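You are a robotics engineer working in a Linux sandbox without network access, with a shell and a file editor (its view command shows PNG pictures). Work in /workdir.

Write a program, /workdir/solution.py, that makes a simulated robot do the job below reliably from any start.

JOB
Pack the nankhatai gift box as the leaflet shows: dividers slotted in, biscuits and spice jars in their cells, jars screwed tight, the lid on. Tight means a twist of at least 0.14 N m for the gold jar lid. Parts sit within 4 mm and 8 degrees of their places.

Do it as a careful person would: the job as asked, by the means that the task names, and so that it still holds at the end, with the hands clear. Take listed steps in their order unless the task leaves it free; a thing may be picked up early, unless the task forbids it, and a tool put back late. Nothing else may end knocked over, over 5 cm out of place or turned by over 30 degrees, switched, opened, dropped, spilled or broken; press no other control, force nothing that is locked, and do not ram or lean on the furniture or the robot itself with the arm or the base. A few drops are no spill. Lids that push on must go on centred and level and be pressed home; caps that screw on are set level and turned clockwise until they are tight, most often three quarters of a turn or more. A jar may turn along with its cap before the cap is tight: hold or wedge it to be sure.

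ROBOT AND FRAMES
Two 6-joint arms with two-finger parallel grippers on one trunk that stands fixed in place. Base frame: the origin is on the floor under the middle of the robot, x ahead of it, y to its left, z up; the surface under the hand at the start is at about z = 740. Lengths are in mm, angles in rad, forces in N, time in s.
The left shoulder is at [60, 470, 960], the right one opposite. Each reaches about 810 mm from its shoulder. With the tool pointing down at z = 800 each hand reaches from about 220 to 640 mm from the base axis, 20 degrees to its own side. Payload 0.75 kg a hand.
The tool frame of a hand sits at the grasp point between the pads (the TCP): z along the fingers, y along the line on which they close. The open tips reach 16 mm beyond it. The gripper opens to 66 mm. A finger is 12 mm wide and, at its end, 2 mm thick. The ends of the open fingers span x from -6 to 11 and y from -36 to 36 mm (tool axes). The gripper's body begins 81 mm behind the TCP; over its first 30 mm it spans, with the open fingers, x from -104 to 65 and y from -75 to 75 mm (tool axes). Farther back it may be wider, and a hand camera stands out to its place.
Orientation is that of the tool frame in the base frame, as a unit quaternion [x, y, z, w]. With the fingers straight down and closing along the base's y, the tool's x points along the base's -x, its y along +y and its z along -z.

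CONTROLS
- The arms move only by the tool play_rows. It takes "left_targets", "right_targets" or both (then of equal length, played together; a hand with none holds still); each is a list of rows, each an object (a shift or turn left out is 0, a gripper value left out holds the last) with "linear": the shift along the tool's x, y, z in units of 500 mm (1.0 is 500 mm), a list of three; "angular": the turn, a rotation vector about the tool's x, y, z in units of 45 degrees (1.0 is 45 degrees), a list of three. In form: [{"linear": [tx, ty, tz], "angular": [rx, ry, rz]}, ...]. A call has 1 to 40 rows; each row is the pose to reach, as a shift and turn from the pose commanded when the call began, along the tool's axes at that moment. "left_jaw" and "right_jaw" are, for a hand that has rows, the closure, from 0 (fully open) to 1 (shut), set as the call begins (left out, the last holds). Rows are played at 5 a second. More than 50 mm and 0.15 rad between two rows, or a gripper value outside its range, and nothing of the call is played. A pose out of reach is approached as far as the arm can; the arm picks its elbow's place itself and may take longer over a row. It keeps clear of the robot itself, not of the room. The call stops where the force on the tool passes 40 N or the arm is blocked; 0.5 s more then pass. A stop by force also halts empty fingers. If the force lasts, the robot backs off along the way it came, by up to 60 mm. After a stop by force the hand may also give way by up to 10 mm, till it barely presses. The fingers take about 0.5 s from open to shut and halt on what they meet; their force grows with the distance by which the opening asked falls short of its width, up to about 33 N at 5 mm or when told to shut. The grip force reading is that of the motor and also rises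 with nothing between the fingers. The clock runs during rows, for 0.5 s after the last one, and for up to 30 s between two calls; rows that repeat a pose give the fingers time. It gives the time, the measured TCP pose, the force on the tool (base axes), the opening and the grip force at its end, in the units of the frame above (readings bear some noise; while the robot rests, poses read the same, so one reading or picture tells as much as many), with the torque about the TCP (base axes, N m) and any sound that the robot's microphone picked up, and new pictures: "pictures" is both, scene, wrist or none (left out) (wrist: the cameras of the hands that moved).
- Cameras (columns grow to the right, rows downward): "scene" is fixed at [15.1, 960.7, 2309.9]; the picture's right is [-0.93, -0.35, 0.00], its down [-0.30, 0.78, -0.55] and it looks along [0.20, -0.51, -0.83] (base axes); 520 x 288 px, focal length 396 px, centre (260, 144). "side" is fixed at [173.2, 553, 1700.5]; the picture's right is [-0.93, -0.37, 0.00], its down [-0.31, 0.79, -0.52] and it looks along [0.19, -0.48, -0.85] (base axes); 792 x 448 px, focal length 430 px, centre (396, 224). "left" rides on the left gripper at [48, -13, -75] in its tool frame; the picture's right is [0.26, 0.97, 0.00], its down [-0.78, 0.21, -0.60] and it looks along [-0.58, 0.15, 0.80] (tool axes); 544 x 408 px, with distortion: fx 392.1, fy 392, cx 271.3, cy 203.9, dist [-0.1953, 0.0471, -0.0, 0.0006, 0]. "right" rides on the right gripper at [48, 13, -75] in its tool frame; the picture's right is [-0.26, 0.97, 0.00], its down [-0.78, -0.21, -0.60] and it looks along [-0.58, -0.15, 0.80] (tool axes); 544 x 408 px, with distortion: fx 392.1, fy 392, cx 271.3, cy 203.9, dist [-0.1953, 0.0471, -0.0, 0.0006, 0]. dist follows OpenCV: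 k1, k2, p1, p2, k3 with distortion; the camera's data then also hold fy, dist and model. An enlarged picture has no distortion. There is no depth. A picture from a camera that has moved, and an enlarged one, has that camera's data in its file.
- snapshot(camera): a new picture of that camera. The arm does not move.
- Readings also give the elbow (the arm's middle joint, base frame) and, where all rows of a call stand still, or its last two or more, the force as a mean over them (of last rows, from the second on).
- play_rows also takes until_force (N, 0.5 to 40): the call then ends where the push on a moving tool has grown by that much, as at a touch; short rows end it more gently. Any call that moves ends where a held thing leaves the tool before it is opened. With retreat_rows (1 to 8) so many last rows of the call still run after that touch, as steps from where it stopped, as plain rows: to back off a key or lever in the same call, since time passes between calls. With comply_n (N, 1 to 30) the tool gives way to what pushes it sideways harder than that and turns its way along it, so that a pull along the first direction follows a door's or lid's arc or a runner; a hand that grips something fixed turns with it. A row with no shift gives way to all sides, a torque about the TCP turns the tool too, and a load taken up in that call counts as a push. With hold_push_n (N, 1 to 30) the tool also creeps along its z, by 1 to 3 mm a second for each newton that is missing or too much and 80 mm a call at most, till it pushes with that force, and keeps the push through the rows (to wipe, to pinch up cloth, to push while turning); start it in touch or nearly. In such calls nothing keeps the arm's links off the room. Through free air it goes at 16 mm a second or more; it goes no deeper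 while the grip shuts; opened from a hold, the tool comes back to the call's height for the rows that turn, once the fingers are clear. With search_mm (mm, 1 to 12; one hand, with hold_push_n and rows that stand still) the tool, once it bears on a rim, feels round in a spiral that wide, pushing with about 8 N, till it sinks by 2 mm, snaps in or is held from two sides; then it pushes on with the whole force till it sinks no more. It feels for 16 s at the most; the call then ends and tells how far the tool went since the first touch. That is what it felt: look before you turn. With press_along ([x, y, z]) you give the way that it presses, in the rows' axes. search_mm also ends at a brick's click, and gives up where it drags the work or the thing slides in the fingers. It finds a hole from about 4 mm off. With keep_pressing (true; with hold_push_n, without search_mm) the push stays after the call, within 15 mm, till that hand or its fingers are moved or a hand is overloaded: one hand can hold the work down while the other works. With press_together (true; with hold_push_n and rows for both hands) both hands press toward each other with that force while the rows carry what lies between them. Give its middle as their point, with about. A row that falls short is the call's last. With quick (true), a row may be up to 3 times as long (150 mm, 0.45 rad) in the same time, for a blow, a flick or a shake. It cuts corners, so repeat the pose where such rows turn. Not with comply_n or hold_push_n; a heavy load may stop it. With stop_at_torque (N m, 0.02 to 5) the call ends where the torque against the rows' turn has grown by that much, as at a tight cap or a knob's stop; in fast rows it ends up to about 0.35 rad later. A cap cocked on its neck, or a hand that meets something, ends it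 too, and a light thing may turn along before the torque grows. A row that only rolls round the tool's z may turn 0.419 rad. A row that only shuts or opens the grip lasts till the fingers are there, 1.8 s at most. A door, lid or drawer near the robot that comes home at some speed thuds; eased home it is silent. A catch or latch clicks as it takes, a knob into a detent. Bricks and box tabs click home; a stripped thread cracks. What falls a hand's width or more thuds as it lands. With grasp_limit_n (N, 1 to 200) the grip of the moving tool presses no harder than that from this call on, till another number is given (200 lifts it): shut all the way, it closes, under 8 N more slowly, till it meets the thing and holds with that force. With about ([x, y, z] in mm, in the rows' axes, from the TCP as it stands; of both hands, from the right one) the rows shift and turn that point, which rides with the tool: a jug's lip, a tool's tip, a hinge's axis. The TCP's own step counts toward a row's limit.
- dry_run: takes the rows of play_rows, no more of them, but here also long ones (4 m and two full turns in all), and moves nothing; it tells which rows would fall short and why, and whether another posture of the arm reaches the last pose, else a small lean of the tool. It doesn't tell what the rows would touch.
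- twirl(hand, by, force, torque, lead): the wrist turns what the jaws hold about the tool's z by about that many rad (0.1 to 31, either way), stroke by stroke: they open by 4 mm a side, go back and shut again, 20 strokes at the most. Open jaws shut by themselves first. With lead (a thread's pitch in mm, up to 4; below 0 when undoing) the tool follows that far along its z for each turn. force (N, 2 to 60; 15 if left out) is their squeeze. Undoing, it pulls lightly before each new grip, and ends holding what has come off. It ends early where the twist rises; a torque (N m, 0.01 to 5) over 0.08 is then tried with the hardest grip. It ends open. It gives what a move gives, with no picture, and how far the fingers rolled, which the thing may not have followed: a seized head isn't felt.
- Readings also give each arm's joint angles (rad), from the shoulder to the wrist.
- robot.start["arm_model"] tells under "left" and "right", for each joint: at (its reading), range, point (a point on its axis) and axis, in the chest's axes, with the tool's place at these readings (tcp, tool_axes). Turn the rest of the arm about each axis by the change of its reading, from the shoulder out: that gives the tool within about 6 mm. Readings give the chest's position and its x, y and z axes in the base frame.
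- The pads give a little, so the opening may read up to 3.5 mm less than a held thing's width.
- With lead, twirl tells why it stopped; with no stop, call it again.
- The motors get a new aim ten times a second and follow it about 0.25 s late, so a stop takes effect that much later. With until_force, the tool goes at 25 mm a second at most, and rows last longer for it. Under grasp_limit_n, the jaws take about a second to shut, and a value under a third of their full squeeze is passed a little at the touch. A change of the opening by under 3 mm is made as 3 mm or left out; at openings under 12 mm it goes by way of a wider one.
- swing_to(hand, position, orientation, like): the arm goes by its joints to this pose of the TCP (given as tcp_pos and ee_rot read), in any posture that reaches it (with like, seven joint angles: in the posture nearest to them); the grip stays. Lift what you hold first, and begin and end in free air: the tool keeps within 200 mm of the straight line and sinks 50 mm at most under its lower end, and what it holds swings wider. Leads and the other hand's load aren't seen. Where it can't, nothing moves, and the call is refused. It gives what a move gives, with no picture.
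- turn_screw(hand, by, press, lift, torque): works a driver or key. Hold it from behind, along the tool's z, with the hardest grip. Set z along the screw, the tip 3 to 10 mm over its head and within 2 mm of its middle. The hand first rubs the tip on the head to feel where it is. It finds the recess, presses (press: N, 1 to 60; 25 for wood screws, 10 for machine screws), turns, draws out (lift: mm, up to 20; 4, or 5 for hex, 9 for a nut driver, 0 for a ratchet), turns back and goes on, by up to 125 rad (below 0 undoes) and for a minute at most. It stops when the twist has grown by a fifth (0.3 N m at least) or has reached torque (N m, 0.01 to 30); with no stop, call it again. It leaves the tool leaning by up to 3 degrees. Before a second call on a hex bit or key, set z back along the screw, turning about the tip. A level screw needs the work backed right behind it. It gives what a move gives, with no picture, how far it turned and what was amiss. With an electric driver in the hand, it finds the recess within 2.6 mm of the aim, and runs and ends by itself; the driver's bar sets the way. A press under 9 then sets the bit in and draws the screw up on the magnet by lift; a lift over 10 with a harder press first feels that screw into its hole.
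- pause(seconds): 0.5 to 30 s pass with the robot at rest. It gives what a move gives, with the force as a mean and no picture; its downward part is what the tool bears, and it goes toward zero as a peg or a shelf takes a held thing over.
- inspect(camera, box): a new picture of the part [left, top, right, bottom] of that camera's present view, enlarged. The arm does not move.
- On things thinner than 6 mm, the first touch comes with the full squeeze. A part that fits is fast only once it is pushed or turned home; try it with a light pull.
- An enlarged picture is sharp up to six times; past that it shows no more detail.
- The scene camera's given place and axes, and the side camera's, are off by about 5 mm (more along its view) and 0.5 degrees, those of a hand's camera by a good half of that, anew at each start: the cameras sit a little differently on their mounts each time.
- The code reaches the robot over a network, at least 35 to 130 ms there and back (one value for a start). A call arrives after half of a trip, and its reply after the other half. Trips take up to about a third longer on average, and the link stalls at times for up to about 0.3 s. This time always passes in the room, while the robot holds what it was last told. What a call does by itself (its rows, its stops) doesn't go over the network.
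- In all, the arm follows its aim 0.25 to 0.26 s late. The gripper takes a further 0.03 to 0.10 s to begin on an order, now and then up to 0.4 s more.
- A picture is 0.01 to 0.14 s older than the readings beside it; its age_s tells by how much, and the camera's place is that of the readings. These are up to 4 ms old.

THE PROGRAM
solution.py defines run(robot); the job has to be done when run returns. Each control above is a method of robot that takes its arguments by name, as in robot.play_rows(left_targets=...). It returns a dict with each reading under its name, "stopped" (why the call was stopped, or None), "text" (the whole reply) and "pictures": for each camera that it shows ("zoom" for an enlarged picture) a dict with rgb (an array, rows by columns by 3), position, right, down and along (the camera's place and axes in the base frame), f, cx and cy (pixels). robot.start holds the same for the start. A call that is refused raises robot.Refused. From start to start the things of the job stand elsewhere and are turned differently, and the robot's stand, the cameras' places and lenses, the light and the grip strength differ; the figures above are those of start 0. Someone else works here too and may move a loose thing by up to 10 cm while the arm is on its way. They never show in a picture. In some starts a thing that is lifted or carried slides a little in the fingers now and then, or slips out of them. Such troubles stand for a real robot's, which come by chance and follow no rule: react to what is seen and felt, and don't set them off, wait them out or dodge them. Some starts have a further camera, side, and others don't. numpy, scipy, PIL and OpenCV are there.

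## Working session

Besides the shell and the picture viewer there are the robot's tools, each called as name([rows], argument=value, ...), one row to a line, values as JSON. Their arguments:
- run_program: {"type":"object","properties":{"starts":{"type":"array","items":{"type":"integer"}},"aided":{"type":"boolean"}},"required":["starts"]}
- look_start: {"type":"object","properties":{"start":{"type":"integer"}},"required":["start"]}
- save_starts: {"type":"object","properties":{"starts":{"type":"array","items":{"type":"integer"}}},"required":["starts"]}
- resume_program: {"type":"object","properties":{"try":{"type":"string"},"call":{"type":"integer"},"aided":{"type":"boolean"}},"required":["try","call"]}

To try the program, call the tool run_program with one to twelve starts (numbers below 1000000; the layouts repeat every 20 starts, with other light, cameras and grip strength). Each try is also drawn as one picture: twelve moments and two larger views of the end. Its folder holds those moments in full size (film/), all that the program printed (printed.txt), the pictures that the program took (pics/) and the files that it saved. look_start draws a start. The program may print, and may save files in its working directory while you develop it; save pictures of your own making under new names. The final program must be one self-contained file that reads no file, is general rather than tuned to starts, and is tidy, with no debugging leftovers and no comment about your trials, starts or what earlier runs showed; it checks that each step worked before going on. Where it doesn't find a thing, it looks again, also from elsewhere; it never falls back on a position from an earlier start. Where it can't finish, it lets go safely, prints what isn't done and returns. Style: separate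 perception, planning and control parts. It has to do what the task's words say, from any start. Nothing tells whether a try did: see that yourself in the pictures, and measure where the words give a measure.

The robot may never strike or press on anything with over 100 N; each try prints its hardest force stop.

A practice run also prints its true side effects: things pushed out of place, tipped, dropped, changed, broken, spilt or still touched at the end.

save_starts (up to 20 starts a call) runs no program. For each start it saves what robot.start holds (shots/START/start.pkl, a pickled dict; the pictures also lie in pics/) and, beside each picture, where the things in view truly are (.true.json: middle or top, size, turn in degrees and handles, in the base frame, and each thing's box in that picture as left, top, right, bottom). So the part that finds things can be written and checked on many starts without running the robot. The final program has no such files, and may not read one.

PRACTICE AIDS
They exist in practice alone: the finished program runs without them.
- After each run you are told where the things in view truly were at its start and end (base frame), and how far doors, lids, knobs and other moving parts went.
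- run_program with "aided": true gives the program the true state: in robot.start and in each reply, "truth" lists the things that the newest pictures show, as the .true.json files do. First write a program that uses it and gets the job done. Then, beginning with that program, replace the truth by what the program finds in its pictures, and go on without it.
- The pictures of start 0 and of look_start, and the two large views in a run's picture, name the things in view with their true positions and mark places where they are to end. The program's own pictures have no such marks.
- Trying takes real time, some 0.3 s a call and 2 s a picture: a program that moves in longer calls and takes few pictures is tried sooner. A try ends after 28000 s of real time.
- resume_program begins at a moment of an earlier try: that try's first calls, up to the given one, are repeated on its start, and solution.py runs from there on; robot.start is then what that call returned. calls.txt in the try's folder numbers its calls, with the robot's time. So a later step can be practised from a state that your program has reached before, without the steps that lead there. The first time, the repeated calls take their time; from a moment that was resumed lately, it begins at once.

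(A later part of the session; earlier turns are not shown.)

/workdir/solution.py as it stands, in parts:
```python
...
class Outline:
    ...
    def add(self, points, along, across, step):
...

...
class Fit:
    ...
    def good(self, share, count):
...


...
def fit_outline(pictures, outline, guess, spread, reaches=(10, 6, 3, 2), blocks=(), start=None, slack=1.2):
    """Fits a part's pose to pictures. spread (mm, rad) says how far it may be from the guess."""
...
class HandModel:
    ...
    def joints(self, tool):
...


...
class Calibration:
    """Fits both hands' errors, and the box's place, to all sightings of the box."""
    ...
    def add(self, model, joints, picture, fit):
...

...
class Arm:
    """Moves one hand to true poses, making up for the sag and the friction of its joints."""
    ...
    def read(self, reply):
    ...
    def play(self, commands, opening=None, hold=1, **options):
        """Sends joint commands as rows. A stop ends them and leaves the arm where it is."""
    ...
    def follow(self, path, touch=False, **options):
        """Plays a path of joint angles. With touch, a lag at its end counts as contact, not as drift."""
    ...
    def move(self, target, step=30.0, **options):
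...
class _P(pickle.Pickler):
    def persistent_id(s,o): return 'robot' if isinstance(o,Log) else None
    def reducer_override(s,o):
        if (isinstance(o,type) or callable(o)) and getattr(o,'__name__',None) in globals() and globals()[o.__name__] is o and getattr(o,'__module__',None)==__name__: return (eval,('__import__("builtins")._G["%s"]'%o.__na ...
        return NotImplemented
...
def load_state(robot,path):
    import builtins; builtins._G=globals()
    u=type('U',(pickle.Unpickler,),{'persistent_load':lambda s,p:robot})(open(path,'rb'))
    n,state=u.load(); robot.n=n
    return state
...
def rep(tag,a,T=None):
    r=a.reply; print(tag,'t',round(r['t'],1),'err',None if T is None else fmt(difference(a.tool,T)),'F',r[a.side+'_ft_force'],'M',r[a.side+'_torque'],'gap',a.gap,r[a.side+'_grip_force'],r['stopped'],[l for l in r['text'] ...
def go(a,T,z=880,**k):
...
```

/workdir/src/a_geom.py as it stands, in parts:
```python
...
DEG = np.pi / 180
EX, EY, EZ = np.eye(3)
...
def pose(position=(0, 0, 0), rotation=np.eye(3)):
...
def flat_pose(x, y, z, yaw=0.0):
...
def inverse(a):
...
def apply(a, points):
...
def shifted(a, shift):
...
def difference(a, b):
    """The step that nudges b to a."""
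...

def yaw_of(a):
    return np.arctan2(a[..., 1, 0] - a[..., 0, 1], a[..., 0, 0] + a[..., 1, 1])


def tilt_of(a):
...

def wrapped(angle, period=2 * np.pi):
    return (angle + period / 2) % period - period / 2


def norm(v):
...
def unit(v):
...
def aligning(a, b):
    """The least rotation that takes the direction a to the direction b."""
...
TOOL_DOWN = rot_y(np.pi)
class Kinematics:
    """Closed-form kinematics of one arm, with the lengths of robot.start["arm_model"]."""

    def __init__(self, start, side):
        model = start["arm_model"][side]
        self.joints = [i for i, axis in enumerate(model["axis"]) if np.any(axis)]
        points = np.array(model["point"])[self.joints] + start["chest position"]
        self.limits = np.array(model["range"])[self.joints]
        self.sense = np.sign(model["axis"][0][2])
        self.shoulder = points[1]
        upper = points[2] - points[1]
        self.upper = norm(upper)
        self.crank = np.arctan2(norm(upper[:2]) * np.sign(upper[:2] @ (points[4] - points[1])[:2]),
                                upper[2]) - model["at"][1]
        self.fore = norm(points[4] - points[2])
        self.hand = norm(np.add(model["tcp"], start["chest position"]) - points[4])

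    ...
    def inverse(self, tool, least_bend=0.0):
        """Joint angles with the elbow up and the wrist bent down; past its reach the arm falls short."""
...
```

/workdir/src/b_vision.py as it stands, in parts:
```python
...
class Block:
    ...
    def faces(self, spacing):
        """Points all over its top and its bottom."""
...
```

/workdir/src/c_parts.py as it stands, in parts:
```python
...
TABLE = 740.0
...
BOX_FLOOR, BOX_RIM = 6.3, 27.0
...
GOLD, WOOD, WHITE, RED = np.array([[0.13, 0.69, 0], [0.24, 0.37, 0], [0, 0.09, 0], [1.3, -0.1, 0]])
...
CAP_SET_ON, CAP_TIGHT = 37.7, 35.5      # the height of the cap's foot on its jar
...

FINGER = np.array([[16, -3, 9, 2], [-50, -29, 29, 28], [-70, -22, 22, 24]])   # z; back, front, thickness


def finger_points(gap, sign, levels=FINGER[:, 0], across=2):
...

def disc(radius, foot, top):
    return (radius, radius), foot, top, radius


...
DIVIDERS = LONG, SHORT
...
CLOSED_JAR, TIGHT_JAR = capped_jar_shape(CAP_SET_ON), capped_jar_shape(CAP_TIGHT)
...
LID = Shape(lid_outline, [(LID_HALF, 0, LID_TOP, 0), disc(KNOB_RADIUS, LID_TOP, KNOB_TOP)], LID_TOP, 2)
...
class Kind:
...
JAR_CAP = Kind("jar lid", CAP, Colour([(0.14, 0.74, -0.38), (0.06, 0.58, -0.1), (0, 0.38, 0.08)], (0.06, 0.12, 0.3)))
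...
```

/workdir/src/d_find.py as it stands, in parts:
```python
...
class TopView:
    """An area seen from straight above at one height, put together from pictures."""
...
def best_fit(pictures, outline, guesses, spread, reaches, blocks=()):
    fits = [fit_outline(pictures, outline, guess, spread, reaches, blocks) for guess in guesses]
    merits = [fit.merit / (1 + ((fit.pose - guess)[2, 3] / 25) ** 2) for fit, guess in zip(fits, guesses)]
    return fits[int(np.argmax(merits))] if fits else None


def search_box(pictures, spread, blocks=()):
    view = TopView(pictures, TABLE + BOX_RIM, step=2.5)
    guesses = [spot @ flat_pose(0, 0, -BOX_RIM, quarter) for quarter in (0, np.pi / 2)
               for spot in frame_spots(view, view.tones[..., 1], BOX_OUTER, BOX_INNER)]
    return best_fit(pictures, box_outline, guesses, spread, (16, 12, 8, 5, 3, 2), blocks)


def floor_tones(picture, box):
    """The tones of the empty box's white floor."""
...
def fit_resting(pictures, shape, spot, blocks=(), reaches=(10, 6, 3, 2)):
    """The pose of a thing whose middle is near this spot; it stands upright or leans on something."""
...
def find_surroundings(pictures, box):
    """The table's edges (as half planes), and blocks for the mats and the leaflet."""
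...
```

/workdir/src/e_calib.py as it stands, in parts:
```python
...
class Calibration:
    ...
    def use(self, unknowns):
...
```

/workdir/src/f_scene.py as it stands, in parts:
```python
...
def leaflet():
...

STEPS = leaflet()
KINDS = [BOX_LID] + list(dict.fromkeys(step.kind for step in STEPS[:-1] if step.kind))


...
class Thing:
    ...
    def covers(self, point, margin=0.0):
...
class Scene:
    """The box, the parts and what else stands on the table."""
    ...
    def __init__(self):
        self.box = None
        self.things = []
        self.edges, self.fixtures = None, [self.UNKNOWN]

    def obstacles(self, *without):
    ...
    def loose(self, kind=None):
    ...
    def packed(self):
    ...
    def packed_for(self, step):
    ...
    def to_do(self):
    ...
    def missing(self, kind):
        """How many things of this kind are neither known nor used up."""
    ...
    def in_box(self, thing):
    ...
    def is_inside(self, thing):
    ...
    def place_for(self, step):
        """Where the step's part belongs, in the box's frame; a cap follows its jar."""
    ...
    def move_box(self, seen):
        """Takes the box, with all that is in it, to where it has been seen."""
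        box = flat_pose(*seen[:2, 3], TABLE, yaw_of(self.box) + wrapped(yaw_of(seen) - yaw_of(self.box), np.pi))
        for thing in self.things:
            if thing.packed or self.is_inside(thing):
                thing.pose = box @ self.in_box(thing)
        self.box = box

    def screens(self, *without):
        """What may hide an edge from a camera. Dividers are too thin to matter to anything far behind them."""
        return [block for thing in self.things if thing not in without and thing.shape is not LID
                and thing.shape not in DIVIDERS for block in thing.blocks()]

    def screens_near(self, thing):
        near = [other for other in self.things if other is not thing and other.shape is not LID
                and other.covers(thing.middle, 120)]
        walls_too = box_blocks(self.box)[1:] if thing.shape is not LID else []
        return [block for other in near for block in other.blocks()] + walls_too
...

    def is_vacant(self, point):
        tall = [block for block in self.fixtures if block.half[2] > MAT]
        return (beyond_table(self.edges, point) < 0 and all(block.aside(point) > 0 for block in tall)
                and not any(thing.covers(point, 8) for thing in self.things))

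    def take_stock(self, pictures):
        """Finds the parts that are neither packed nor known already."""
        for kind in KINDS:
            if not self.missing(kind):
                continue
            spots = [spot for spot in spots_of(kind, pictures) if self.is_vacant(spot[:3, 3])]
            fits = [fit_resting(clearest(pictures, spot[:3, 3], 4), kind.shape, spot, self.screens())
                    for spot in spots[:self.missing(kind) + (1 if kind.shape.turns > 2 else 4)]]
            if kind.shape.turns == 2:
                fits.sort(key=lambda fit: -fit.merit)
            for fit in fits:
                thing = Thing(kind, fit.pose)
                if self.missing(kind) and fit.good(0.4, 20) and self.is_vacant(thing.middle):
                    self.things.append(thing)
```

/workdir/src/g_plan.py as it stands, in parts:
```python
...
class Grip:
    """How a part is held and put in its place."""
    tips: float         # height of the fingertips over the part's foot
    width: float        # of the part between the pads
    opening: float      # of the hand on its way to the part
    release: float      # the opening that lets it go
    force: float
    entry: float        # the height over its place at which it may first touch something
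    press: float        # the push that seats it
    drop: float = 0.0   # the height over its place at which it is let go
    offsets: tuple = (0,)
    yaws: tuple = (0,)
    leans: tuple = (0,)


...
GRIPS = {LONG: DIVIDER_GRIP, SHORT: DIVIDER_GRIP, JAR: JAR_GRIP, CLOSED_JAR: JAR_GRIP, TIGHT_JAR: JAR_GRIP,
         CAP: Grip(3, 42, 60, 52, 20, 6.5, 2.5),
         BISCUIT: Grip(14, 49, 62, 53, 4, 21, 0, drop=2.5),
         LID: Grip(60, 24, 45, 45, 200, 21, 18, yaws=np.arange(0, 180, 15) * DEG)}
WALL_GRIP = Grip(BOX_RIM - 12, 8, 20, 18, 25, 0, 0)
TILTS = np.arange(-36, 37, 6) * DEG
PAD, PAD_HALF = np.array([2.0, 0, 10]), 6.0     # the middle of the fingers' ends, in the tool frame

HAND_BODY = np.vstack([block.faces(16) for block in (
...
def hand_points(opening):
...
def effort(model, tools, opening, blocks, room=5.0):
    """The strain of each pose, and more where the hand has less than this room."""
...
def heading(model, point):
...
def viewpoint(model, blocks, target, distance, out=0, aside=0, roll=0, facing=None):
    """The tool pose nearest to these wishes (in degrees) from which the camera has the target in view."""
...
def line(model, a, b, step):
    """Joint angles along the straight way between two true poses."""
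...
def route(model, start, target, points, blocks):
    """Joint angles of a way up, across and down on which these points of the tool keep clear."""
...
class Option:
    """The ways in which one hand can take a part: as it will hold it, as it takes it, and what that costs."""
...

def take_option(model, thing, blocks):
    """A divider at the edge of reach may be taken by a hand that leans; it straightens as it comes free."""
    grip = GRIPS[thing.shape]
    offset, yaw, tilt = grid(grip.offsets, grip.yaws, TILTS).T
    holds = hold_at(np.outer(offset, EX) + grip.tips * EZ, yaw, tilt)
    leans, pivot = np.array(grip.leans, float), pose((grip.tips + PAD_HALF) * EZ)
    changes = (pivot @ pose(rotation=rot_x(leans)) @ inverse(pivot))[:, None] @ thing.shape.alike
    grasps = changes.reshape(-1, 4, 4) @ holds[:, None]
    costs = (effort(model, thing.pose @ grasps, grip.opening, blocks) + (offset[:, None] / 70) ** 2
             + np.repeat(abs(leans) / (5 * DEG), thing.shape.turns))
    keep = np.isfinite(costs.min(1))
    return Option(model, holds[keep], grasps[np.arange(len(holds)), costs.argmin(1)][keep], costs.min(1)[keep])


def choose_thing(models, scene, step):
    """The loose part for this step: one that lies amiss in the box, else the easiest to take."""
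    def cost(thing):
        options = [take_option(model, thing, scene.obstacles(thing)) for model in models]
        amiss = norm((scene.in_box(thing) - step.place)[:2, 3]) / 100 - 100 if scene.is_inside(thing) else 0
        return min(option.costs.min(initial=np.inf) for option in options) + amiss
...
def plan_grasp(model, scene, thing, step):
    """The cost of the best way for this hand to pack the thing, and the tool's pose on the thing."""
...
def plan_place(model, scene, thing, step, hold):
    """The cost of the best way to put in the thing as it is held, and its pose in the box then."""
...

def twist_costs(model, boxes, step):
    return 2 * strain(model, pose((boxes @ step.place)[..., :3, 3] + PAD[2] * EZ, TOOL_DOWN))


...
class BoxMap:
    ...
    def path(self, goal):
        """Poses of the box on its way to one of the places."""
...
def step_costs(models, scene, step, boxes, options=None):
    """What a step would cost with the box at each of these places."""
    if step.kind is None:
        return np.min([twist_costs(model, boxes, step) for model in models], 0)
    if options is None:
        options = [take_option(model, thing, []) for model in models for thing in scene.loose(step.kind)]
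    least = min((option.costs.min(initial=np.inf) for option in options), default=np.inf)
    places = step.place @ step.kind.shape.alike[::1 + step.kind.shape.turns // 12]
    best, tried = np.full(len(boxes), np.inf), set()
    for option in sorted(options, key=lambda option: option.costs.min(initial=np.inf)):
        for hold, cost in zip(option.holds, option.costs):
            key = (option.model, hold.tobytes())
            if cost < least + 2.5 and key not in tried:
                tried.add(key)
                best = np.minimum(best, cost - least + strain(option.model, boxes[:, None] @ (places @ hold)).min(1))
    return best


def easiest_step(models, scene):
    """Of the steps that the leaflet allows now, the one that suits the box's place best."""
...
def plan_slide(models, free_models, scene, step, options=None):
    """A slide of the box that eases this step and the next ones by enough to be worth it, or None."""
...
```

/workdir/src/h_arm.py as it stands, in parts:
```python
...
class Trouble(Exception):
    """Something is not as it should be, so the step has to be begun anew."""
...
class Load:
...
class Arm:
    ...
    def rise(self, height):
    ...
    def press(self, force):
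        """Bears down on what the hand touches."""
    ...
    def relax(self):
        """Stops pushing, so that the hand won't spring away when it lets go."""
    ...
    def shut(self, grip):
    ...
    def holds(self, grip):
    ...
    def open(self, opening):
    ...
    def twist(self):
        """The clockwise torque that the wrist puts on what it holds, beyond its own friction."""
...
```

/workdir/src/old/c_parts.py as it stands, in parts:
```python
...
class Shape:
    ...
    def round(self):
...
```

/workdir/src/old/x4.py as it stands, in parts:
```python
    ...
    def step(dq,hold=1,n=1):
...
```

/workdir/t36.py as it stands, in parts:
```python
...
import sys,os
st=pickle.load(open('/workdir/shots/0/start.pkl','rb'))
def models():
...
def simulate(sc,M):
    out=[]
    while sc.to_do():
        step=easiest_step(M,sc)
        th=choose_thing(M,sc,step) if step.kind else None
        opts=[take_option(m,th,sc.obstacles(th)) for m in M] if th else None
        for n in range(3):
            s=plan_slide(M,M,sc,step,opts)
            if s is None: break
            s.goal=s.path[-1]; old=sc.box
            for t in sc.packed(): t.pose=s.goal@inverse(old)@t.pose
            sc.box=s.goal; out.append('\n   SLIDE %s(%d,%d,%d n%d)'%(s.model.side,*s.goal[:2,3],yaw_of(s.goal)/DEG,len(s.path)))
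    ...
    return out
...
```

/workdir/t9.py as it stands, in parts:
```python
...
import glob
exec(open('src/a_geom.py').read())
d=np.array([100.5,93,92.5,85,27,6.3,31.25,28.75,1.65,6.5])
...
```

```bash
cd /workdir; python3 - <<'E'
import re
def sub(f,a,b,n=1):
    s=open(f).read(); assert s.count(a)>=1,(f,a); open(f,'w').write(s.replace(a,b) if n==0 else s.replace(a,b,n))
f='src/a_geom.py'
sub(f,'''def wrapped(''','''def facing_like(a, b):
    """The pose, or the same turned half round, whichever has its x axis nearer to that of b."""
    return a if a[:3, 0] @ b[:3, 0] >= 0 else a @ flat_pose(0, 0, 0, np.pi)


def wrapped(''')
f='src/d_find.py'
sub(f,'''def search_box(pictures, spread, blocks=()):
    view = TopView(pictures, TABLE + BOX_RIM, step=2.5)
''','''def search_box(picture, spread, like):
    """The box, wherever the picture shows it, facing about like this pose; or None."""
    view = TopView([picture], TABLE + BOX_RIM, step=2.5)
''')
sub(f,'''    return best_fit(pictures, box_outline, guesses, spread, (16, 12, 8, 5, 3, 2), blocks)
''','''    guesses = [facing_like(guess, like) for guess in guesses]
    fit = best_fit([picture], box_outline, guesses, spread, (16, 12, 8, 5, 3, 2))
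    return fit if fit and fit.good(0.4, 60) else None
''')
f='src/f_scene.py'
sub(f,'''        box = flat_pose(*seen[:2, 3], TABLE, yaw_of(self.box) + wrapped(yaw_of(seen) - yaw_of(self.box), np.pi))
''','''        box = flat_pose(*seen[:2, 3], TABLE, yaw_of(seen))
''')
sub(f,'''        self.things = []
''','''        self.things = []
        self.traces = []    # where things were before they went missing
''')
sub(f,'''    def is_vacant(''','''    def refit_box(self, picture, load=None, screens=()):
        """The box's pose as this picture shows it, if it is about where it was."""
        fit = fit_outline([picture], self.outline, self.box, [5, 5, 1, 0.004, 0.004, 0.05], (20, 12, 6, 3, 2),
                          self.screens(load) + list(screens))
        if not fit.good(0.55, 30):
            return None
        self.move_box(fit.pose)
        return fit.pose

    def refit(self, thing, picture, spread):
        """Brings a thing's pose up to date, if the picture shows it about where it was."""
        fit = fit_outline([picture], thing.shape.outline, thing.pose, spread, (14, 8, 4, 2), self.screens_near(thing))
        if fit.good(0.55, 15):
            thing.pose = fit.pose
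        return fit.good(0.55, 15)

    def is_in_place(self, thing, step):
        places, at = self.place_for(step) @ thing.shape.alike, self.in_box(thing)
        off = apply(at, thing.shape.middle * EZ) - apply(places[0], thing.shape.middle * EZ)
        askew = min(norm(difference(at, place)[3:]) for place in places) if thing.shape.turns < 24 else tilt_of(at)
        return norm(off[:2]) < 3 and abs(off[2]) < 2.5 and askew < 5 * DEG

    def lose(self, thing, trace):
        self.things.remove(thing)
        self.traces.append(np.r_[trace[:2], TABLE])

    def is_vacant(''')
sub(f,'''    def take_stock(self, pictures):''','''    def take_stock(self, pictures):''')
s=open(f).read()
s+='''

def pinched(hold, planned):
    """The tool's pose on a thing once the pads have closed: square to it and midway."""
    axis = unit(planned[:3, 1] * [1, 1, 0])
    rotation, pad = aligning(hold[:3, 1], axis) @ hold[:3, :3], apply(hold, PAD)
    return pose(pad - axis * (axis @ pad) - rotation @ PAD, rotation)


def refit_hold(picture, tool, shape, hold):
    """The tool's pose on what it holds, as the picture shows it. The thing may have slid between the pads."""
    held, spread = tool @ inverse(hold), [4, 0.7, 4, 0.01, 0.1, 0.03 if shape is LID else 0.01]
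    fit = fit_outline([picture], shape.outline, held, spread, (16, 10, 6, 3, 2), axes=tool[:3, :3])
    return inverse(fit.pose) @ tool if fit.good(0.5, 12) else hold
'''
open(f,'w').write(s)
f='src/g_plan.py'
sub(f,'''PAD, PAD_HALF = np.array([2.0, 0, 10]), 6.0     # the middle of the fingers' ends, in the tool frame
''','')
sub('src/c_parts.py','''   # z; back, front, thickness
''','''   # z; back, front, thickness
PAD, PAD_HALF = np.array([2.0, 0, 10]), 6.0     # the middle of the fingers' ends, in the tool frame
''')
sub(f,'''def take_option(model, thing, blocks):
    """A divider at the edge of reach may be taken by a hand that leans; it straightens as it comes free."""
    grip = GRIPS[thing.shape]
''','''def opening_for(scene, thing):
    return GRIPS[thing.shape].release if scene.is_inside(thing) else GRIPS[thing.shape].opening


def take_option(model, scene, thing, roughly=False):
    """A divider at the edge of reach may be taken by a hand that leans; it straightens as it comes free."""
    grip, blocks = GRIPS[thing.shape], [] if roughly else scene.obstacles(thing)
''')
sub(f,"effort(model, thing.pose @ grasps, grip.opening, blocks)","effort(model, thing.pose @ grasps, opening_for(scene, thing), blocks)")
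sub(f,"take_option(model, thing, scene.obstacles(thing))","take_option(model, scene, thing)",0)
sub(f,"take_option(model, thing, [])","take_option(model, scene, thing, True)")
sub(f,'''def twist_costs(''','''def wound_up(model, point):
    """The upright tool pose at this point from which the wrist can roll farthest clockwise."""
    return model.tool(np.r_[model.joints(pose(point, TOOL_DOWN))[:5], ROLL_LIMIT])


def twist_costs(''')
sub(f,'''TILTS = np''','''CAP_TWIST_GRIP = Grip(1.5, 42, 54, 54, 200, 0, 10)
ROLL_LIMIT = 2.85
TILTS = np''')
sub(f,'''    drop: float = 0.0   #''','''    hover: float = 36   # the height over its place at which it is lined up
    drop: float = 0.0   #''')
sub(f,"CAP: Grip(3, 42, 60, 52, 20, 6.5, 2.5)","CAP: Grip(3, 42, 60, 52, 20, 6.5, 2.5, hover=24)")
sub(f,"21, 18, yaws","21, 18, hover=60, yaws")
E
sed -i 's/take_option(m,th,sc.obstacles(th))/take_option(m,sc,th)/g' t36.py
cat > src/i_job.py <<'E'


# =============================================================================
# Control: looking about
# =============================================================================

class Scout:
    """Moves the hands, one at a time, and keeps the scene up to date with their cameras."""
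    ROUGHLY = [20, 20, 15, 0.1, 0.1, 0.1]
    CALIBRATION_VIEWS = [(420, 10, 0, 0), (320, 10, 0, 0), (230, 25, 0, 0), (400, 40, 0, 0), (250, 15, 25, 40),
                         (250, 20, 0, 90), (250, 15, -25, -40), (250, 20, 0, -90), (350, 30, -20, -30),
                         (350, 30, 20, 30)]
    SURVEY_AIMS = [(330, 60), (470, 60), (610, 60), (610, 270), (470, 270), (330, 270),
                   (330, 480), (470, 480), (610, 480)]

    def __init__(self, robot):
        self.scene = Scene()
        self.arms = left, right = Arm(robot, "left"), Arm(robot, "right")
        left.other, right.other = right, left
        self.models = [arm.model for arm in self.arms]

    def travel(self, arm, target, opening=None):
        points, thing = hand_points(opening or arm.gap), arm.load and arm.load.thing
        if thing:
            points = np.vstack([points] + [block.faces(10) for block in thing.shape.blocks(inverse(arm.load.hold))])
        arm.follow(route(arm.model, arm.tool, target, points, self.scene.obstacles(thing)), opening=opening)

    def park(self, arm):
        if norm(difference(arm.tool, arm.rest)[:3]) > 80:
            self.travel(arm, arm.rest)

    def go(self, arm, target, opening=None):
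        self.park(arm.other)
        self.travel(arm, target, opening)

    def look(self, arm, target, *wishes, **more):
        tool = viewpoint(arm.model, self.scene.obstacles(), np.array(target, float), *wishes, **more)
        if tool is None:
            raise Trouble(f"the {arm.side} hand has no place to look from")
        self.go(arm, tool, None if arm.load else Arm.OPEN)
        return arm.picture()

    def nearest_arm(self, point):
        return min(self.arms, key=lambda arm: norm(point - arm.kinematics.shoulder) + 1000 * bool(arm.load))

    def calibrate(self):
        """Each hand looks at the box from many sides; all begins anew if the box moves meanwhile."""
        for aim in ((500, 0), (420, 120), (420, -80), (500, 0), (350, 0)):
            rough = search_box(self.look(self.arms[0], aim + (TABLE,), 450, 10), self.ROUGHLY, UPRIGHT_READING)
            if rough and self.calibrate_on(Calibration(self.models, rough.pose)):
                return
        raise Trouble("the box is not to be found")

    def calibrate_on(self, calibration):
        for arm in self.arms:
            floors, misses = [], 0
            for view in self.CALIBRATION_VIEWS:
                floor = self.sight_box(arm, calibration, view)
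                floors += [] if floor is None else [floor]
                misses += floor is None
                if misses == 3:
                    return False
            arm.cast += np.median(np.vstack(floors), 0) - WHITE
        self.scene.box = calibration.box
        return any(self.sight_box(self.arms[0], calibration, view) is not None for view in self.CALIBRATION_VIEWS[1:3])

    def sight_box(self, arm, calibration, view):
        """Adds a view to the calibration and gives the tones of the box's floor in it; None if it is of no use."""
        picture = self.look(arm, calibration.box[:3, 3], *view)
        fit = fit_outline([picture], box_outline, calibration.box, self.ROUGHLY, (30, 20, 12, 6, 3, 2))
        if not fit.good(0.6, 80):
            fit = search_box(picture, self.ROUGHLY, calibration.box)
        if fit and fit.good(0.6, 80) and calibration.add(arm.model, arm.joints, picture, fit):
            return floor_tones(picture, fit.pose)
        return None

    def survey(self, out=-10):
        """Pictures of the whole table."""
        return [self.look(arm, (x, y * np.sign(arm.rest[1, 3]), TABLE + 10), 390, out, facing=0)
                for arm in self.arms for x, y in self.SURVEY_AIMS]

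    def explore(self):
        self.calibrate()
        pictures = self.survey()
        self.find_box(self.arms[1])
        self.scene.edges, self.scene.fixtures = find_surroundings(pictures, self.scene.box)
        self.scene.take_stock(pictures)
        if not self.knows_all():
            self.scene.take_stock(self.survey(out=12))

    def knows_all(self):
        return not any(self.scene.missing(kind) for kind in KINDS)

    def follow_traces(self):
        """Looks for what has gone missing around the places where it last was."""
        while self.scene.traces:
            trace = self.scene.traces.pop()
            for out, aside in ((-10, 0), (10, 20), (10, -20)):
                if not self.knows_all():
                    self.scene.take_stock([self.look(self.nearest_arm(trace), trace, 340, out, aside)])

    def find_box(self, arm):
        """A picture of the box, which is searched for if it isn't where it was."""
        for aside in (0, 20, -20):
            picture = self.look(arm, self.scene.box[:3, 3] + BOX_RIM * EZ, 270, -8, aside)
            if self.refit_box(arm, picture) is not None:
                return picture
            wide = self.look(arm, self.scene.box[:3, 3], 450, 0, aside)
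            fit = search_box(wide, [20, 20, 2, 0.01, 0.01, 0.1], self.scene.box)
            if fit:
                self.scene.move_box(fit.pose)
        raise Trouble("the box is not to be found")

    def refit_box(self, arm, picture):
        load = arm.load
        held = load.thing.shape.screens(arm.tool @ inverse(load.hold)) if load else []
        return self.scene.refit_box(picture, load and load.thing, held)

    def look_closely(self, arm, thing, aside=0):
        if thing.shape in DIVIDERS:
            facing = heading(arm.model, thing.middle)
            facing += wrapped(yaw_of(thing.pose) + np.pi / 2 - facing, np.pi)
            return self.look(arm, thing.middle, 260, -8, aside, facing=facing)
        return self.look(arm, thing.middle, 330 if thing.shape is LID else 190, -12, aside)

    def locate(self, arm, thing):
        """Finds a loose thing again from close by."""
        for aside in (0, 22):
            picture = self.look_closely(arm, thing, aside)
            spot = flat_pose(*thing.middle, yaw_of(thing.pose))
            fit = fit_resting([picture], thing.shape, spot, self.scene.screens_near(thing))
            if fit.good(0.55, 15):
                thing.pose = fit.pose
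                return
        self.scene.lose(thing, thing.middle)
        raise Trouble(f"the {thing.kind.name} is no longer where it was")

    def check_box(self, arm, new=None):
        """Looks into the box. What isn't in its place on a closer look counts as loose again."""
        scene, spread = self.scene, [3, 3, 2, 0.06, 0.06, 0.1]
        picture = self.find_box(arm)
        for thing in scene.packed():
            for aside in (None, 0, 22):
                closer = picture if aside is None else self.look_closely(arm, thing, aside)
                if aside is not None:
                    self.refit_box(arm, closer)
                seen = scene.refit(thing, closer, spread)
                if scene.is_in_place(thing, thing.packed) and (seen or thing is not new):
                    break
            else:
                print(f"The {thing.kind.name} isn't in its place.")
                thing.packed = None


# =============================================================================
# Control: the job
# =============================================================================

class Packer(Scout):
    """Works through the leaflet's steps; after any trouble it looks again and takes up the work anew."""
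    PATIENCE = 14
    TIGHT = 0.19    # N m, with a margin over what is asked for

    def work(self):
        self.explore()
        setbacks = 0
        while self.scene.to_do() and setbacks < self.PATIENCE:
            count = len(self.scene.to_do())
            try:
                self.do(easiest_step(self.models, self.scene))
            except Trouble as trouble:
                print(f"Trouble: {trouble}.")
                self.recover()
            setbacks += len(self.scene.to_do()) >= count

    def do(self, step):
        scene = self.scene
        if step.kind is None:
            self.bring_box(step)
            return self.tighten(step)
        for out in (-10, 12):
            if not scene.loose(step.kind):
                scene.take_stock(self.survey(out))
        thing = choose_thing(self.models, scene, step)
        if thing is None:
            raise Trouble(f"no {step.kind.name} is to be found")
        self.bring_box(step, [take_option(model, scene, thing) for model in self.models])
        arm = min(self.arms, key=lambda arm: plan_grasp(arm.model, scene, thing, step)[0])
        self.locate(arm, thing)
        self.take(arm, thing, step)
        self.put(arm, step)
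        return self.check_lid(arm, thing) if thing.shape is LID else self.check_part(arm, thing, step)

    def bring_box(self, step, options=None):
        """Slides the box to where the step can be done well."""
        for _ in range(3):
            free = [arm.model for arm in self.arms if not arm.load]
            slide = plan_slide(self.models, free, self.scene, step, options)
            if slide is None:
                return
            self.slide_box(self.arms[self.models.index(slide.model)], slide)

    def slide_box(self, arm, slide):
        scene = self.scene
        self.find_box(arm)
        if norm(difference(scene.box, slide.path[0])[:3]) > 6:
            return
        self.go(arm, shifted(scene.box @ slide.hold, 28 * EZ), WALL_GRIP.opening)
        arm.move(scene.box @ slide.hold)
        arm.shut(WALL_GRIP)
        hold = inverse(scene.box) @ arm.tool
        tools = [arm.tool] + list(slide.path[1:] @ hold)
        try:
            arm.follow([q for a, b in zip(tools, tools[1:]) for q in line(arm.model, a, b, 8)], touch=True)
        finally:
            scene.move_box(arm.tool @ inverse(hold))
        arm.relax()
        arm.open(WALL_GRIP.release)
        arm.rise(45)
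        self.check_box(arm)

    def take(self, arm, thing, step):
        scene, grip = self.scene, GRIPS[thing.shape]
        above = (thing.shape.top - grip.tips + 14) * EZ
        for _ in range(3):
            cost, grasp = plan_grasp(arm.model, scene, thing, step)
            if not np.isfinite(cost):
                raise Trouble(f"the {thing.kind.name} is out of reach")
            before = thing.pose
            self.go(arm, thing.pose @ shifted(grasp, above), opening_for(scene, thing))
            if not scene.refit(thing, arm.picture(), [2.5, 2.5, 1.5, 0.015, 0.015, 0.04]):
                self.locate(arm, thing)
            elif is_slight(difference(thing.pose, before), 4, 5 * DEG):
                break
        else:
            raise Trouble(f"the {thing.kind.name} isn't seen clearly")
        arm.move(thing.pose @ shifted(grasp, (thing.shape.top - grip.tips + 3) * EZ))
        arm.move(thing.pose @ grasp, step=6)
        arm.shut(grip)
        arm.load = Load(thing, pinched(inverse(thing.pose) @ arm.tool, grasp))
        arm.rise(24)

    def put(self, arm, step):
        thing, grip = arm.load.thing, GRIPS[arm.load.thing.shape]
        for _ in range(5):
            if self.lower(arm, self.line_up(arm, step)):
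                break
            print(f"The {thing.kind.name} has caught on something.")
            arm.relax()
            arm.rise(24)
        else:
            raise Trouble(f"the {thing.kind.name} won't go in")
        self.let_go(arm)
        thing.packed = step

    def line_up(self, arm, step):
        """Brings the held thing over its place, sees both in one picture and gives that place."""
        scene, load = self.scene, arm.load
        grip = GRIPS[load.thing.shape]
        for _ in range(6):
            cost, place = plan_place(arm.model, scene, load.thing, step, load.hold)
            if not np.isfinite(cost):
                raise Trouble(f"the place of the {load.thing.kind.name} is out of reach")
            target = shifted(scene.box @ place, grip.hover * EZ) @ load.hold
            self.go(arm, target)
            if not arm.holds(grip):
                raise Trouble(f"the {load.thing.kind.name} has slipped out")
            picture = arm.picture()
            load.hold = refit_hold(picture, arm.tool, load.thing.shape, load.hold)
            box = self.refit_box(arm, picture)
            if box is None:
                self.find_box(arm)
                self.bring_box(step, [Option(arm.model, load.hold[None], load.hold[None], np.zeros(1))])
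            elif is_slight(difference(shifted(box @ place, grip.hover * EZ) @ load.hold, target), 4, 3 * DEG):
                return box @ place
        raise Trouble(f"the {load.thing.kind.name} can't be lined up")

    @staticmethod
    def lower(arm, place):
        """Lowers the held thing and seats it; False if it comes down on something before."""
        grip, hold = GRIPS[arm.load.thing.shape], arm.load.hold

        def height():
            return (arm.tool @ inverse(hold) - place)[2, 3]

        arm.move(shifted(place, (grip.entry + 4) * EZ) @ hold, step=5)
        if grip.entry > 10 + grip.drop:
            arm.move(shifted(place, (grip.entry - 10) * EZ) @ hold, step=4, touch=True)
            if height() > grip.entry - 3:
                return False
        arm.move(shifted(place, grip.drop * EZ) @ hold, step=4, touch=True)
        for _ in range(2 if grip.press else 0):
            arm.press(grip.press)
            if height() < 1.5:
                break
        return height() < grip.drop + 3

    @staticmethod
    def let_go(arm):
        thing, grip = arm.load.thing, GRIPS[arm.load.thing.shape]
        arm.relax()
        thing.pose = arm.tool @ inverse(arm.load.hold)
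        arm.open(grip.release)
        arm.rise(thing.shape.top - grip.tips + 12)

    def check_part(self, arm, thing, step):
        self.check_box(arm, thing)
        if step.jar and thing.packed:
            self.scene.things.remove(thing)
            self.scene.packed_for(step.jar).shape = CLOSED_JAR

    def check_lid(self, arm, lid):
        self.locate(arm, lid)
        if not self.scene.is_in_place(lid, lid.packed):
            lid.packed = None

    def tighten(self, step):
        """Screws a cap down, stroke by stroke; the jar's corners wedge in its cell and hold it."""
        scene, grip = self.scene, CAP_TWIST_GRIP
        jar = scene.packed_for(step.jar)
        arm = min(self.arms, key=lambda arm: twist_costs(arm.model, scene.box, step))
        cap = Thing(JAR_CAP, jar.pose @ pose(CAP_SET_ON * EZ))
        above = (grip.tips + FINGER[0, 0]) * EZ
        self.go(arm, wound_up(arm.model, cap.pose[:3, 3] + above + 25 * EZ), grip.opening)
        if not scene.refit(cap, arm.picture(), [2.5, 2.5, 1.5, 0.01, 0.01, 0.01], jar):
            raise Trouble(f"the lid of the {jar.kind.name} isn't where it was")
        point = cap.pose[:3, 3] + above
        for _ in range(4):
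            arm.move(wound_up(arm.model, point), step=6)
            arm.shut(grip)
            arm.press(grip.press)
            tight = self.stroke(arm)
            arm.relax()
            if tight:
                jar.shape = TIGHT_JAR
                arm.follow([arm.joints + WEDGE_TURN * Arm.ROLL], touch=True)
                arm.relax()
            arm.open(grip.release)
            if tight:
                break
            point = arm.tool[:3, 3]
            arm.follow([np.r_[arm.joints[:5], ROLL_LIMIT]])
        arm.rise(25)
        self.check_box(arm, jar)

    def stroke(self, arm):
        """Rolls the wrist clockwise; True once the cap is tight."""
        twists = [0.0]
        while arm.joints[5] > -ROLL_LIMIT + 0.2:
            arm.play([arm.command - (0.25 if twists[-1] < 0.045 else 0.06) * Arm.ROLL], hold=2)
            twists.append(arm.twist())
            if min(twists[-2:]) > self.TIGHT:
                return True
        return False

    def free_hands(self):
        """Puts back what is held, lets go and rises."""
        for arm in self.arms:
            load = arm.load
            arm.relax()
            if load and arm.holds(GRIPS[load.thing.shape]):
                self.go(arm, shifted(load.thing.pose, 30 * EZ) @ load.hold)
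                arm.move(load.thing.pose @ load.hold, step=5, touch=True)
                self.let_go(arm)
                continue
            if load:
                self.scene.lose(load.thing, arm.tool[:3, 3])
            arm.open(min(arm.gap + 10, Arm.OPEN))
            if arm.tool[2, 3] < TABLE + 110:
                arm.rise(50)

    def recover(self):
        try:
            self.free_hands()
            self.check_box(self.nearest_arm(self.scene.box[:3, 3]))
            self.follow_traces()
        except Trouble as trouble:
            print(f"More trouble: {trouble}.")


def run(robot):
    packer = Packer(robot)
    try:
        packer.work()
    except Trouble as trouble:
        print(f"Giving up: {trouble}.")
    try:
        if any(arm.load for arm in packer.arms):
            packer.free_hands()
        for arm in packer.arms:
            packer.park(arm)
    except Trouble as trouble:
        print(f"The hands aren't clear: {trouble}.")
    left = [step.name for step in packer.scene.to_do()]
    print("Not done: " + "; ".join(left) if left else "The box is packed and closed.")
E
python3 - <<'E'
def sub(f,a,b,n=1):
    s=open(f).read(); assert s.count(a)>=1,(f,a); open(f,'w').write(s.replace(a,b) if n==0 else s.replace(a,b,n))
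import os; os.chdir('/workdir')
sub('src/a_geom.py','''def yaw_of(''','''def is_slight(step, shift, angle):
    return norm(step[:3]) < shift and norm(step[3:]) < angle


def yaw_of(''')
sub('src/c_parts.py','''

def disc(radius''','''
    def screens(self, at):
        """What of it may hide an edge from a camera; a divider is too thin and the lid has a window."""
        return [] if self.turns == 2 else self.blocks(at)


def disc(radius''')
f='src/f_scene.py'
sub(f,'''        """What may hide an edge from a camera. Dividers are too thin to matter to anything far behind them."""
        return [block for thing in self.things if thing not in without and thing.shape is not LID
                and thing.shape not in DIVIDERS for block in thing.blocks()]

    def screens_near(self, thing):
        near = [other for other in self.things if other is not thing and other.shape is not LID
                and other.covers(thing.middle, 120)]
''','''        return [block for thing in self.things if thing not in without for block in thing.shape.screens(thing.pose)]

    def screens_near(self, thing, *without):
        near = [other for other in self.things if other not in (thing, *without) and other.shape is not LID
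                and other.covers(thing.middle, 120)]
''')
sub(f,'''    def refit(self, thing, picture, spread):''','''    def refit(self, thing, picture, spread, *without):''')
sub(f,'''(14, 8, 4, 2), self.screens_near(thing))''','''(14, 8, 4, 2),
                          self.screens_near(thing, *without))''')
sub(f,'''STEPS = leaflet()
''','''STEPS = leaflet()
UPRIGHT_READING = flat_pose(0, 0, 0, -np.pi / 2)    # of the box's two like poses, the one nearer to this counts
''')
sub('src/g_plan.py','''ROLL_LIMIT = 2.85
''','''ROLL_LIMIT = 2.85
WEDGE_TURN = 17.5 * DEG     # how far a jar turns before its corners wedge in its cell
''')
E
cat > src/dev.py <<'E'


# ---- development aids
import pickle, time, os, sys, builtins, functools
np.set_printoptions(precision=1,suppress=True,linewidth=200)
def fmt(d): return '['+' '.join('%.1f'%v for v in np.r_[d[:3],d[3:]/DEG])+']'
class D: n=0; f=None; last=None; tag=[]; fits=[]; npic=0; t=0
_print=print
def log(*a): D.log.write(' '.join(str(x) for x in a)+'\n'); D.log.flush()
def print(*a): _print(*a); log('***',*a)
class Log:
    def __init__(s,robot): s._r=robot; s.start=robot.start; s.Refused=robot.Refused
    def __getattr__(s,n):
        def f(**kw):
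            r=getattr(s._r,n)(**kw); D.n+=1; D.t=r.get('t',D.t)
            if 't' in r: D.last=r
            extra=[l for l in r['text'].split('\n') if not l.startswith(('left_','right_','t:','chest','pictures','truth','taken'))]
            if r['stopped'] or extra: log('   !!',D.n,r['stopped'],extra)
            return r
        return f
def _named():
    g={k:v for k,v in globals().items() if isinstance(v,(Kind,Shape,Grip,type)) and getattr(v,'__module__',None)==Kind.__module__}
    g.update({'STEP%d'%i:s for i,s in enumerate(STEPS)}); return g
def dumps(o):
    import io; names={id(v):k for k,v in _named().items()}; f=io.BytesIO()
    p=type('P',(pickle.Pickler,),{'persistent_id':lambda s,o:'robot' if isinstance(o,Log) else names.get(id(o))})(f); p.dump(o); return f.getvalue()
def loads(b,robot=None):
    import io; g=_named(); g['robot']=robot
    return type('U',(pickle.Unpickler,),{'persistent_load':lambda s,p:g[p]})(io.BytesIO(b)).load()
def wrap(owner,name,after=None,before=None):
    raw=owner[name] if isinstance(owner,dict) else owner.__dict__[name]; static=isinstance(raw,staticmethod); fn=raw.__func__ if static else raw
    def w(*a,**k):
        D.tag.append(name)
        try:
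            b=before(*a,**k) if before else None
            r=fn(*a,**k)
        finally: D.tag.pop()
        if after: after(r,b,*a,**k)
        return r
    if isinstance(owner,dict): owner[name]=w
    else: setattr(owner,name,staticmethod(w) if static else w)
G=globals()
def _pic(p,_,arm):
    D.npic+=1; q=dict(rgb=cv2.imencode('.jpg',p.rgb.astype(np.uint8),[1,97,cv2.IMWRITE_JPEG_SAMPLING_FACTOR,cv2.IMWRITE_JPEG_SAMPLING_FACTOR_444])[1].tobytes(),f=p.focal[0],fy=p.focal[1],cx=p.centre[0]+.5,cy=p.centre[1]+.5,dist=p.dist)
    pickle.dump((D.npic,'/'.join(D.tag),arm.side,q,p.camera,arm.cast.copy(),arm.tool,arm.gap,dumps((D.packer.scene,arm.load))),D.f); D.f.flush()
def _fit(r,*a,**k): D.fit=r
def fs(): return '%d/%d'%(D.fit.matched,D.fit.seen)
def install():
    wrap(Arm,'picture',_pic); wrap(G,'fit_outline',_fit)
    for n in ('look_closely','find_box','check_box','take','put','line_up','survey','follow_traces','recover','tighten'): wrap(Scout if n in Scout.__dict__ else Packer,n)
    wrap(Scout,'sight_box',lambda r,_,s,arm,c,v: log('  p%d sight'%D.npic,arm.side,fs(),r is not None,'cost %.0f'%c.cost))
    wrap(G,'search_box',lambda r,*a: log('  p%d search_box'%D.npic,r and ('%d/%d'%(r.matched,r.seen),r.pose[:3,3],round(yaw_of(r.pose)/DEG))))
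    wrap(G,'fit_resting',lambda r,_,ps,shape,spot,*a: 'take_stock' in D.tag or log('  p%d resting %d/%d'%(D.npic,r.matched,r.seen),fmt(difference(r.pose@pose(shape.middle*EZ),spot)),'z %.1f'%r.pose[2,3]))
    wrap(Scene,'take_stock',lambda r,b,s,p: log('  p%d stock'%D.npic,[(t.kind.name[:6],*t.pose[:3,3].round().astype(int).tolist(),round(tilt_of(t.pose)/DEG)) for t in s.things if t not in b],'missing',[k.name for k in KINDS if s.missing(k)]),lambda s,p:list(s.things))
    wrap(Scene,'refit_box',lambda r,b,s,*a: log('  p%d box'%D.npic,fs(),fmt(difference(D.fit.pose,b)),'' if r is not None else 'BAD'),lambda s,*a:s.box)
    def _refit(r,b,s,t,*a):
        if t.packed:
            at=inverse(s.box)@D.fit.pose; d=min((difference(at,p) for p in s.place_for(t.packed)@t.shape.alike),key=lambda d:norm(d[3:]))
            log('    p%d in box'%D.npic,t.kind.name,fs(),fmt(d),'' if r else 'BAD','' if s.is_in_place(t,t.packed) else 'OFF')
        else: log('  p%d refit'%D.npic,t.kind.name,fs(),fmt(difference(D.fit.pose,b)),'' if r else 'BAD')
    wrap(Scene,'refit',_refit,lambda s,t,*a:t.pose)
    wrap(G,'refit_hold',lambda r,_,p,tool,shape,hold: log('  p%d held'%D.npic,fs(),fmt(difference(inverse(tool)@D.fit.pose,inverse(hold))),'BAD' if r is hold else ''))
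    wrap(Arm,'move',lambda r,_,arm,T,*a,**k: set(D.tag)&{'lower','take','tighten','slide_box'} and log('     move c%d'%D.n,fmt(difference(arm.tool,T)),'e%.2f'%arm.joints[2],'tilt %.0f'%(tilt_of(T)/DEG),'gap',arm.gap))
    wrap(Arm,'press',lambda r,b,arm,f: log('     press',f,fmt(difference(arm.tool,b)),D.last[arm.side+'_ft_force']),lambda arm,f:arm.tool)
    wrap(Arm,'shut',lambda r,b,arm,g: log('     shut c%d'%D.n,arm.gap,fmt(difference(arm.tool,b))),lambda arm,g:arm.tool)
    wrap(Arm,'twist',lambda r,_,arm: D.fits.append('%.2f:%.0f/%.0f'%(arm.joints[5],(arm.joints[5]-arm.command[5])*1000,arm.torque[2]*100)))
    def _stroke(r,*a): log('     stroke',r,' '.join(D.fits)); D.fits.clear()
    wrap(Packer,'stroke',_stroke)
    wrap(Packer,'lower',lambda r,_,arm,place: log('  lower',r,fmt(difference(arm.tool@inverse(arm.load.hold),place))))
    wrap(Packer,'slide_box',None,lambda s,arm,sl: log('SLIDE',arm.side,sl.path[0][:2,3],round(yaw_of(sl.path[0])/DEG),'->',sl.path[-1][:2,3],round(yaw_of(sl.path[-1])/DEG),len(sl.path)))
    def _do(s,step):
        pickle.dump((D.n,D.npic,dumps(s)),D.ck); D.ck.flush(); log('STEP',STEPS.index(step),step.name,'call',D.n,'t %.0f'%D.t,'real %.0f'%(time.time()-D.t0))
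    wrap(Packer,'do',None,_do)
    wrap(Scout,'locate',None,lambda s,arm,t: log('  locate',arm.side,t.kind.name,t.pose[:3,3]))
    def _init(r,_,s,robot):
        D.packer=s
        if RESUME:
            f=open('/workdir/runs/%s/ck.pkl'%RESUME[0],'rb')
            while D.n!=RESUME[1]: D.n,D.npic,b=pickle.load(f)
            s.__dict__.update(loads(b,robot).__dict__); s.explore=lambda:None; del s.__dict__['explore']; Scout.explore=lambda s:None
    wrap(Scout,'__init__',_init)
RESUME=None
_run=run
def run(robot):
    D.f=open('pics.pkl','wb'); D.ck=open('ck.pkl','wb'); D.log=open('dev.txt','w'); D.t0=time.time(); install()
    if RESUME:
        st=pickle.load(open('/workdir/shots/0/start.pkl','rb')); robot.start.setdefault('arm_model',st['arm_model']); robot.start['pictures']=st['pictures']
    _run(Log(robot)); log('END calls',D.n,'pics',D.npic,'t %.0f'%D.t,'real %.0f'%(time.time()-D.t0))
E
cat > b.sh <<'E'
#!/bin/bash
# ./b.sh [run call]: development build;  ./b.sh final
cd /workdir
if [ "$1" = final ]; then ./build.sh a_geom b_vision c_parts d_find e_calib f_scene g_plan h_arm i_job; exit; fi
./build.sh a_geom b_vision c_parts d_find e_calib f_scene g_plan h_arm i_job dev
[ -n "$1" ] && sed -i "s/^RESUME=None/RESUME=('$1',$2)/" solution.py
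exit 0
E
chmod +x b.sh; ./b.sh; python3 - <<'E'
import runpy,pickle,time,numpy as np
g=runpy.run_path('/workdir/solution.py'); globals().update(g)
st=pickle.load(open('/workdir/shots/0/start.pkl','rb'))
class R: start=st; Refused=ValueError
s=Scout(R()); sc=s.scene
for arm in s.arms:
    T=arm.tool; sg=np.sign(arm.rest[1,3])
    for box in ((434,25),(534,125),(534,-75)):
      out=[]
      for v in Scout.CALIBRATION_VIEWS:
        t0=time.time(); U=viewpoint(arm.model,sc.obstacles(),np.array(box+(740.,)),*v)
        if U is None: out.append('None'); continue
        r=route(arm.model,T,U,hand_points(66),sc.obstacles()); T=U
        out.append('%.0f/%.0f/e%.2f/n%d'%(U[2,3],tilt_of(U)/DEG,r[-1][2],len(r)))
      print(arm.side,box,' '.join(out),round(time.time()-t0,2))
    print([ (lambda U:None if U is None else '%.0f/%.0f/e%.2f'%(U[2,3],tilt_of(U)/DEG,arm.model.joints(U)[2]))(viewpoint(arm.model,sc.obstacles(),np.array([x,y*sg,750.]),390,-10,facing=0)) for x,y in Scout.SURVEY_AIMS])
print(len(g['dumps'](sc)))
E
```

```text
left (434, 25) 1034/10/e1.53/n9 948/10/e1.51/n3 884/25/e1.95/n3 907/40/e2.61/n5 874/29/e1.31/n9 892/20/e1.48/n10 877/29/e1.43/n23 885/20/e1.58/n10 900/36/e2.03/n11 900/36/e1.89/n19 0.02Traceback (most recent call last):
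  File "<stdin>", line 15, in <module>
  File "/workdir/solution.py", line 1958, in print
    def print(*a): _print(*a); log('***',*a)
                               ~~~^^^^^^^^^^
  File "/workdir/solution.py", line 1957, in log
    def log(*a): D.log.write(' '.join(str(x) for x in a)+'\n'); D.log.flush()
                 ^^^^^
AttributeError: type object 'D' has no attribute 'log'
```

```bash
cd /workdir; wc -l src/*.py; python3 - <<'E'
import runpy,pickle,time,numpy as np
g=runpy.run_path('/workdir/solution.py'); g.pop('print'); globals().update(g)
st=pickle.load(open('/workdir/shots/0/start.pkl','rb'))
class R: start=st; Refused=ValueError
s=Scout(R()); sc=s.scene
for arm in s.arms:
    T=arm.tool; sg=np.sign(arm.rest[1,3])
    for box in ((434,25),(534,125),(534,-75)):
      out=[]
      for v in Scout.CALIBRATION_VIEWS:
        t0=time.time(); U=viewpoint(arm.model,sc.obstacles(),np.array(box+(740.,)),*v)
        if U is None: out.append('None'); continue
        r=route(arm.model,T,U,hand_points(66),sc.obstacles()); T=U
        out.append('%.0f/%.0f/e%.2f/n%d'%(U[2,3],tilt_of(U)/DEG,r[-1][2],len(r)))
      print(arm.side,box,' '.join(out),round(time.time()-t0,2))
    print([ (lambda U:None if U is None else '%.0f/%.0f/e%.2f'%(U[2,3],tilt_of(U)/DEG,arm.model.joints(U)[2]))(viewpoint(arm.model,sc.obstacles(),np.array([x,y*sg,750.]),390,-10,facing=0)) for x,y in Scout.SURVEY_AIMS])
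print(len(g['dumps'](sc)))
E
```

```text
  169 src/a_geom.py
  211 src/b_vision.py
  272 src/c_parts.py
  168 src/d_find.py
   88 src/dev.py
   75 src/e_calib.py
  191 src/f_scene.py
  333 src/g_plan.py
  134 src/h_arm.py
  395 src/i_job.py
 2036 total
left (434, 25) 1034/10/e1.53/n9 948/10/e1.51/n3 884/25/e1.95/n3 907/40/e2.61/n5 874/29/e1.31/n9 892/20/e1.48/n10 877/29/e1.43/n23 885/20/e1.58/n10 900/36/e2.03/n11 900/36/e1.89/n19 0.02
left (534, 125) 1034/10/e1.51/n9 948/10/e1.48/n3 884/25/e1.93/n3 907/40/e2.60/n5 874/29/e1.28/n9 892/20/e1.46/n10 877/29/e1.41/n23 885/20/e1.56/n10 900/36/e2.01/n11 900/36/e1.87/n19 0.02
left (534, -75) 1034/10/e0.52/n15 941/14/e0.75/n3 884/25/e1.24/n2 907/40/e2.12/n6 870/36/e0.79/n11 888/24/e0.53/n9 887/31/e0.54/n22 881/24/e0.80/n10 900/36/e1.44/n11 900/36/e1.25/n16 0.01
['1050/10/e0.75', '1035/2/e0.58', '996/18/e0.79', '1041/2/e0.56', '1050/10/e1.11', '1050/10/e1.67', '1050/10/e1.94', '1050/10/e1.42', '1046/6/e0.73']
right (434, 25) 1034/10/e1.33/n9 948/10/e1.29/n3 868/25/e1.71/n3 908/40/e2.48/n6 878/29/e1.21/n16 884/20/e1.39/n10 874/29/e1.04/n23 892/20/e1.25/n10 900/36/e1.73/n11 901/36/e1.89/n18 0.02
right (534, 125) 1022/14/e0.52/n13 932/18/e0.63/n3 868/25/e0.80/n3 908/40/e1.96/n7 871/36/e0.68/n13 893/28/e0.75/n10 883/39/e0.66/n23 900/32/e0.75/n10 900/36/e0.97/n11 901/36/e1.23/n16 0.02
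right (534, -75) 1034/10/e1.35/n11 948/10/e1.31/n3 868/25/e1.72/n3 908/40/e2.49/n6 878/29/e1.23/n16 884/20/e1.40/n10 874/29/e1.07/n23 892/20/e1.27/n10 900/36/e1.74/n11 901/36/e1.90/n18 0.02
['1049/10/e0.73', '1035/2/e0.54', '996/18/e0.76', '1041/2/e0.52', '1049/10/e1.10', '1049/10/e1.66', '1049/10/e1.93', '1049/10/e1.41', '1046/6/e0.71']
452
```

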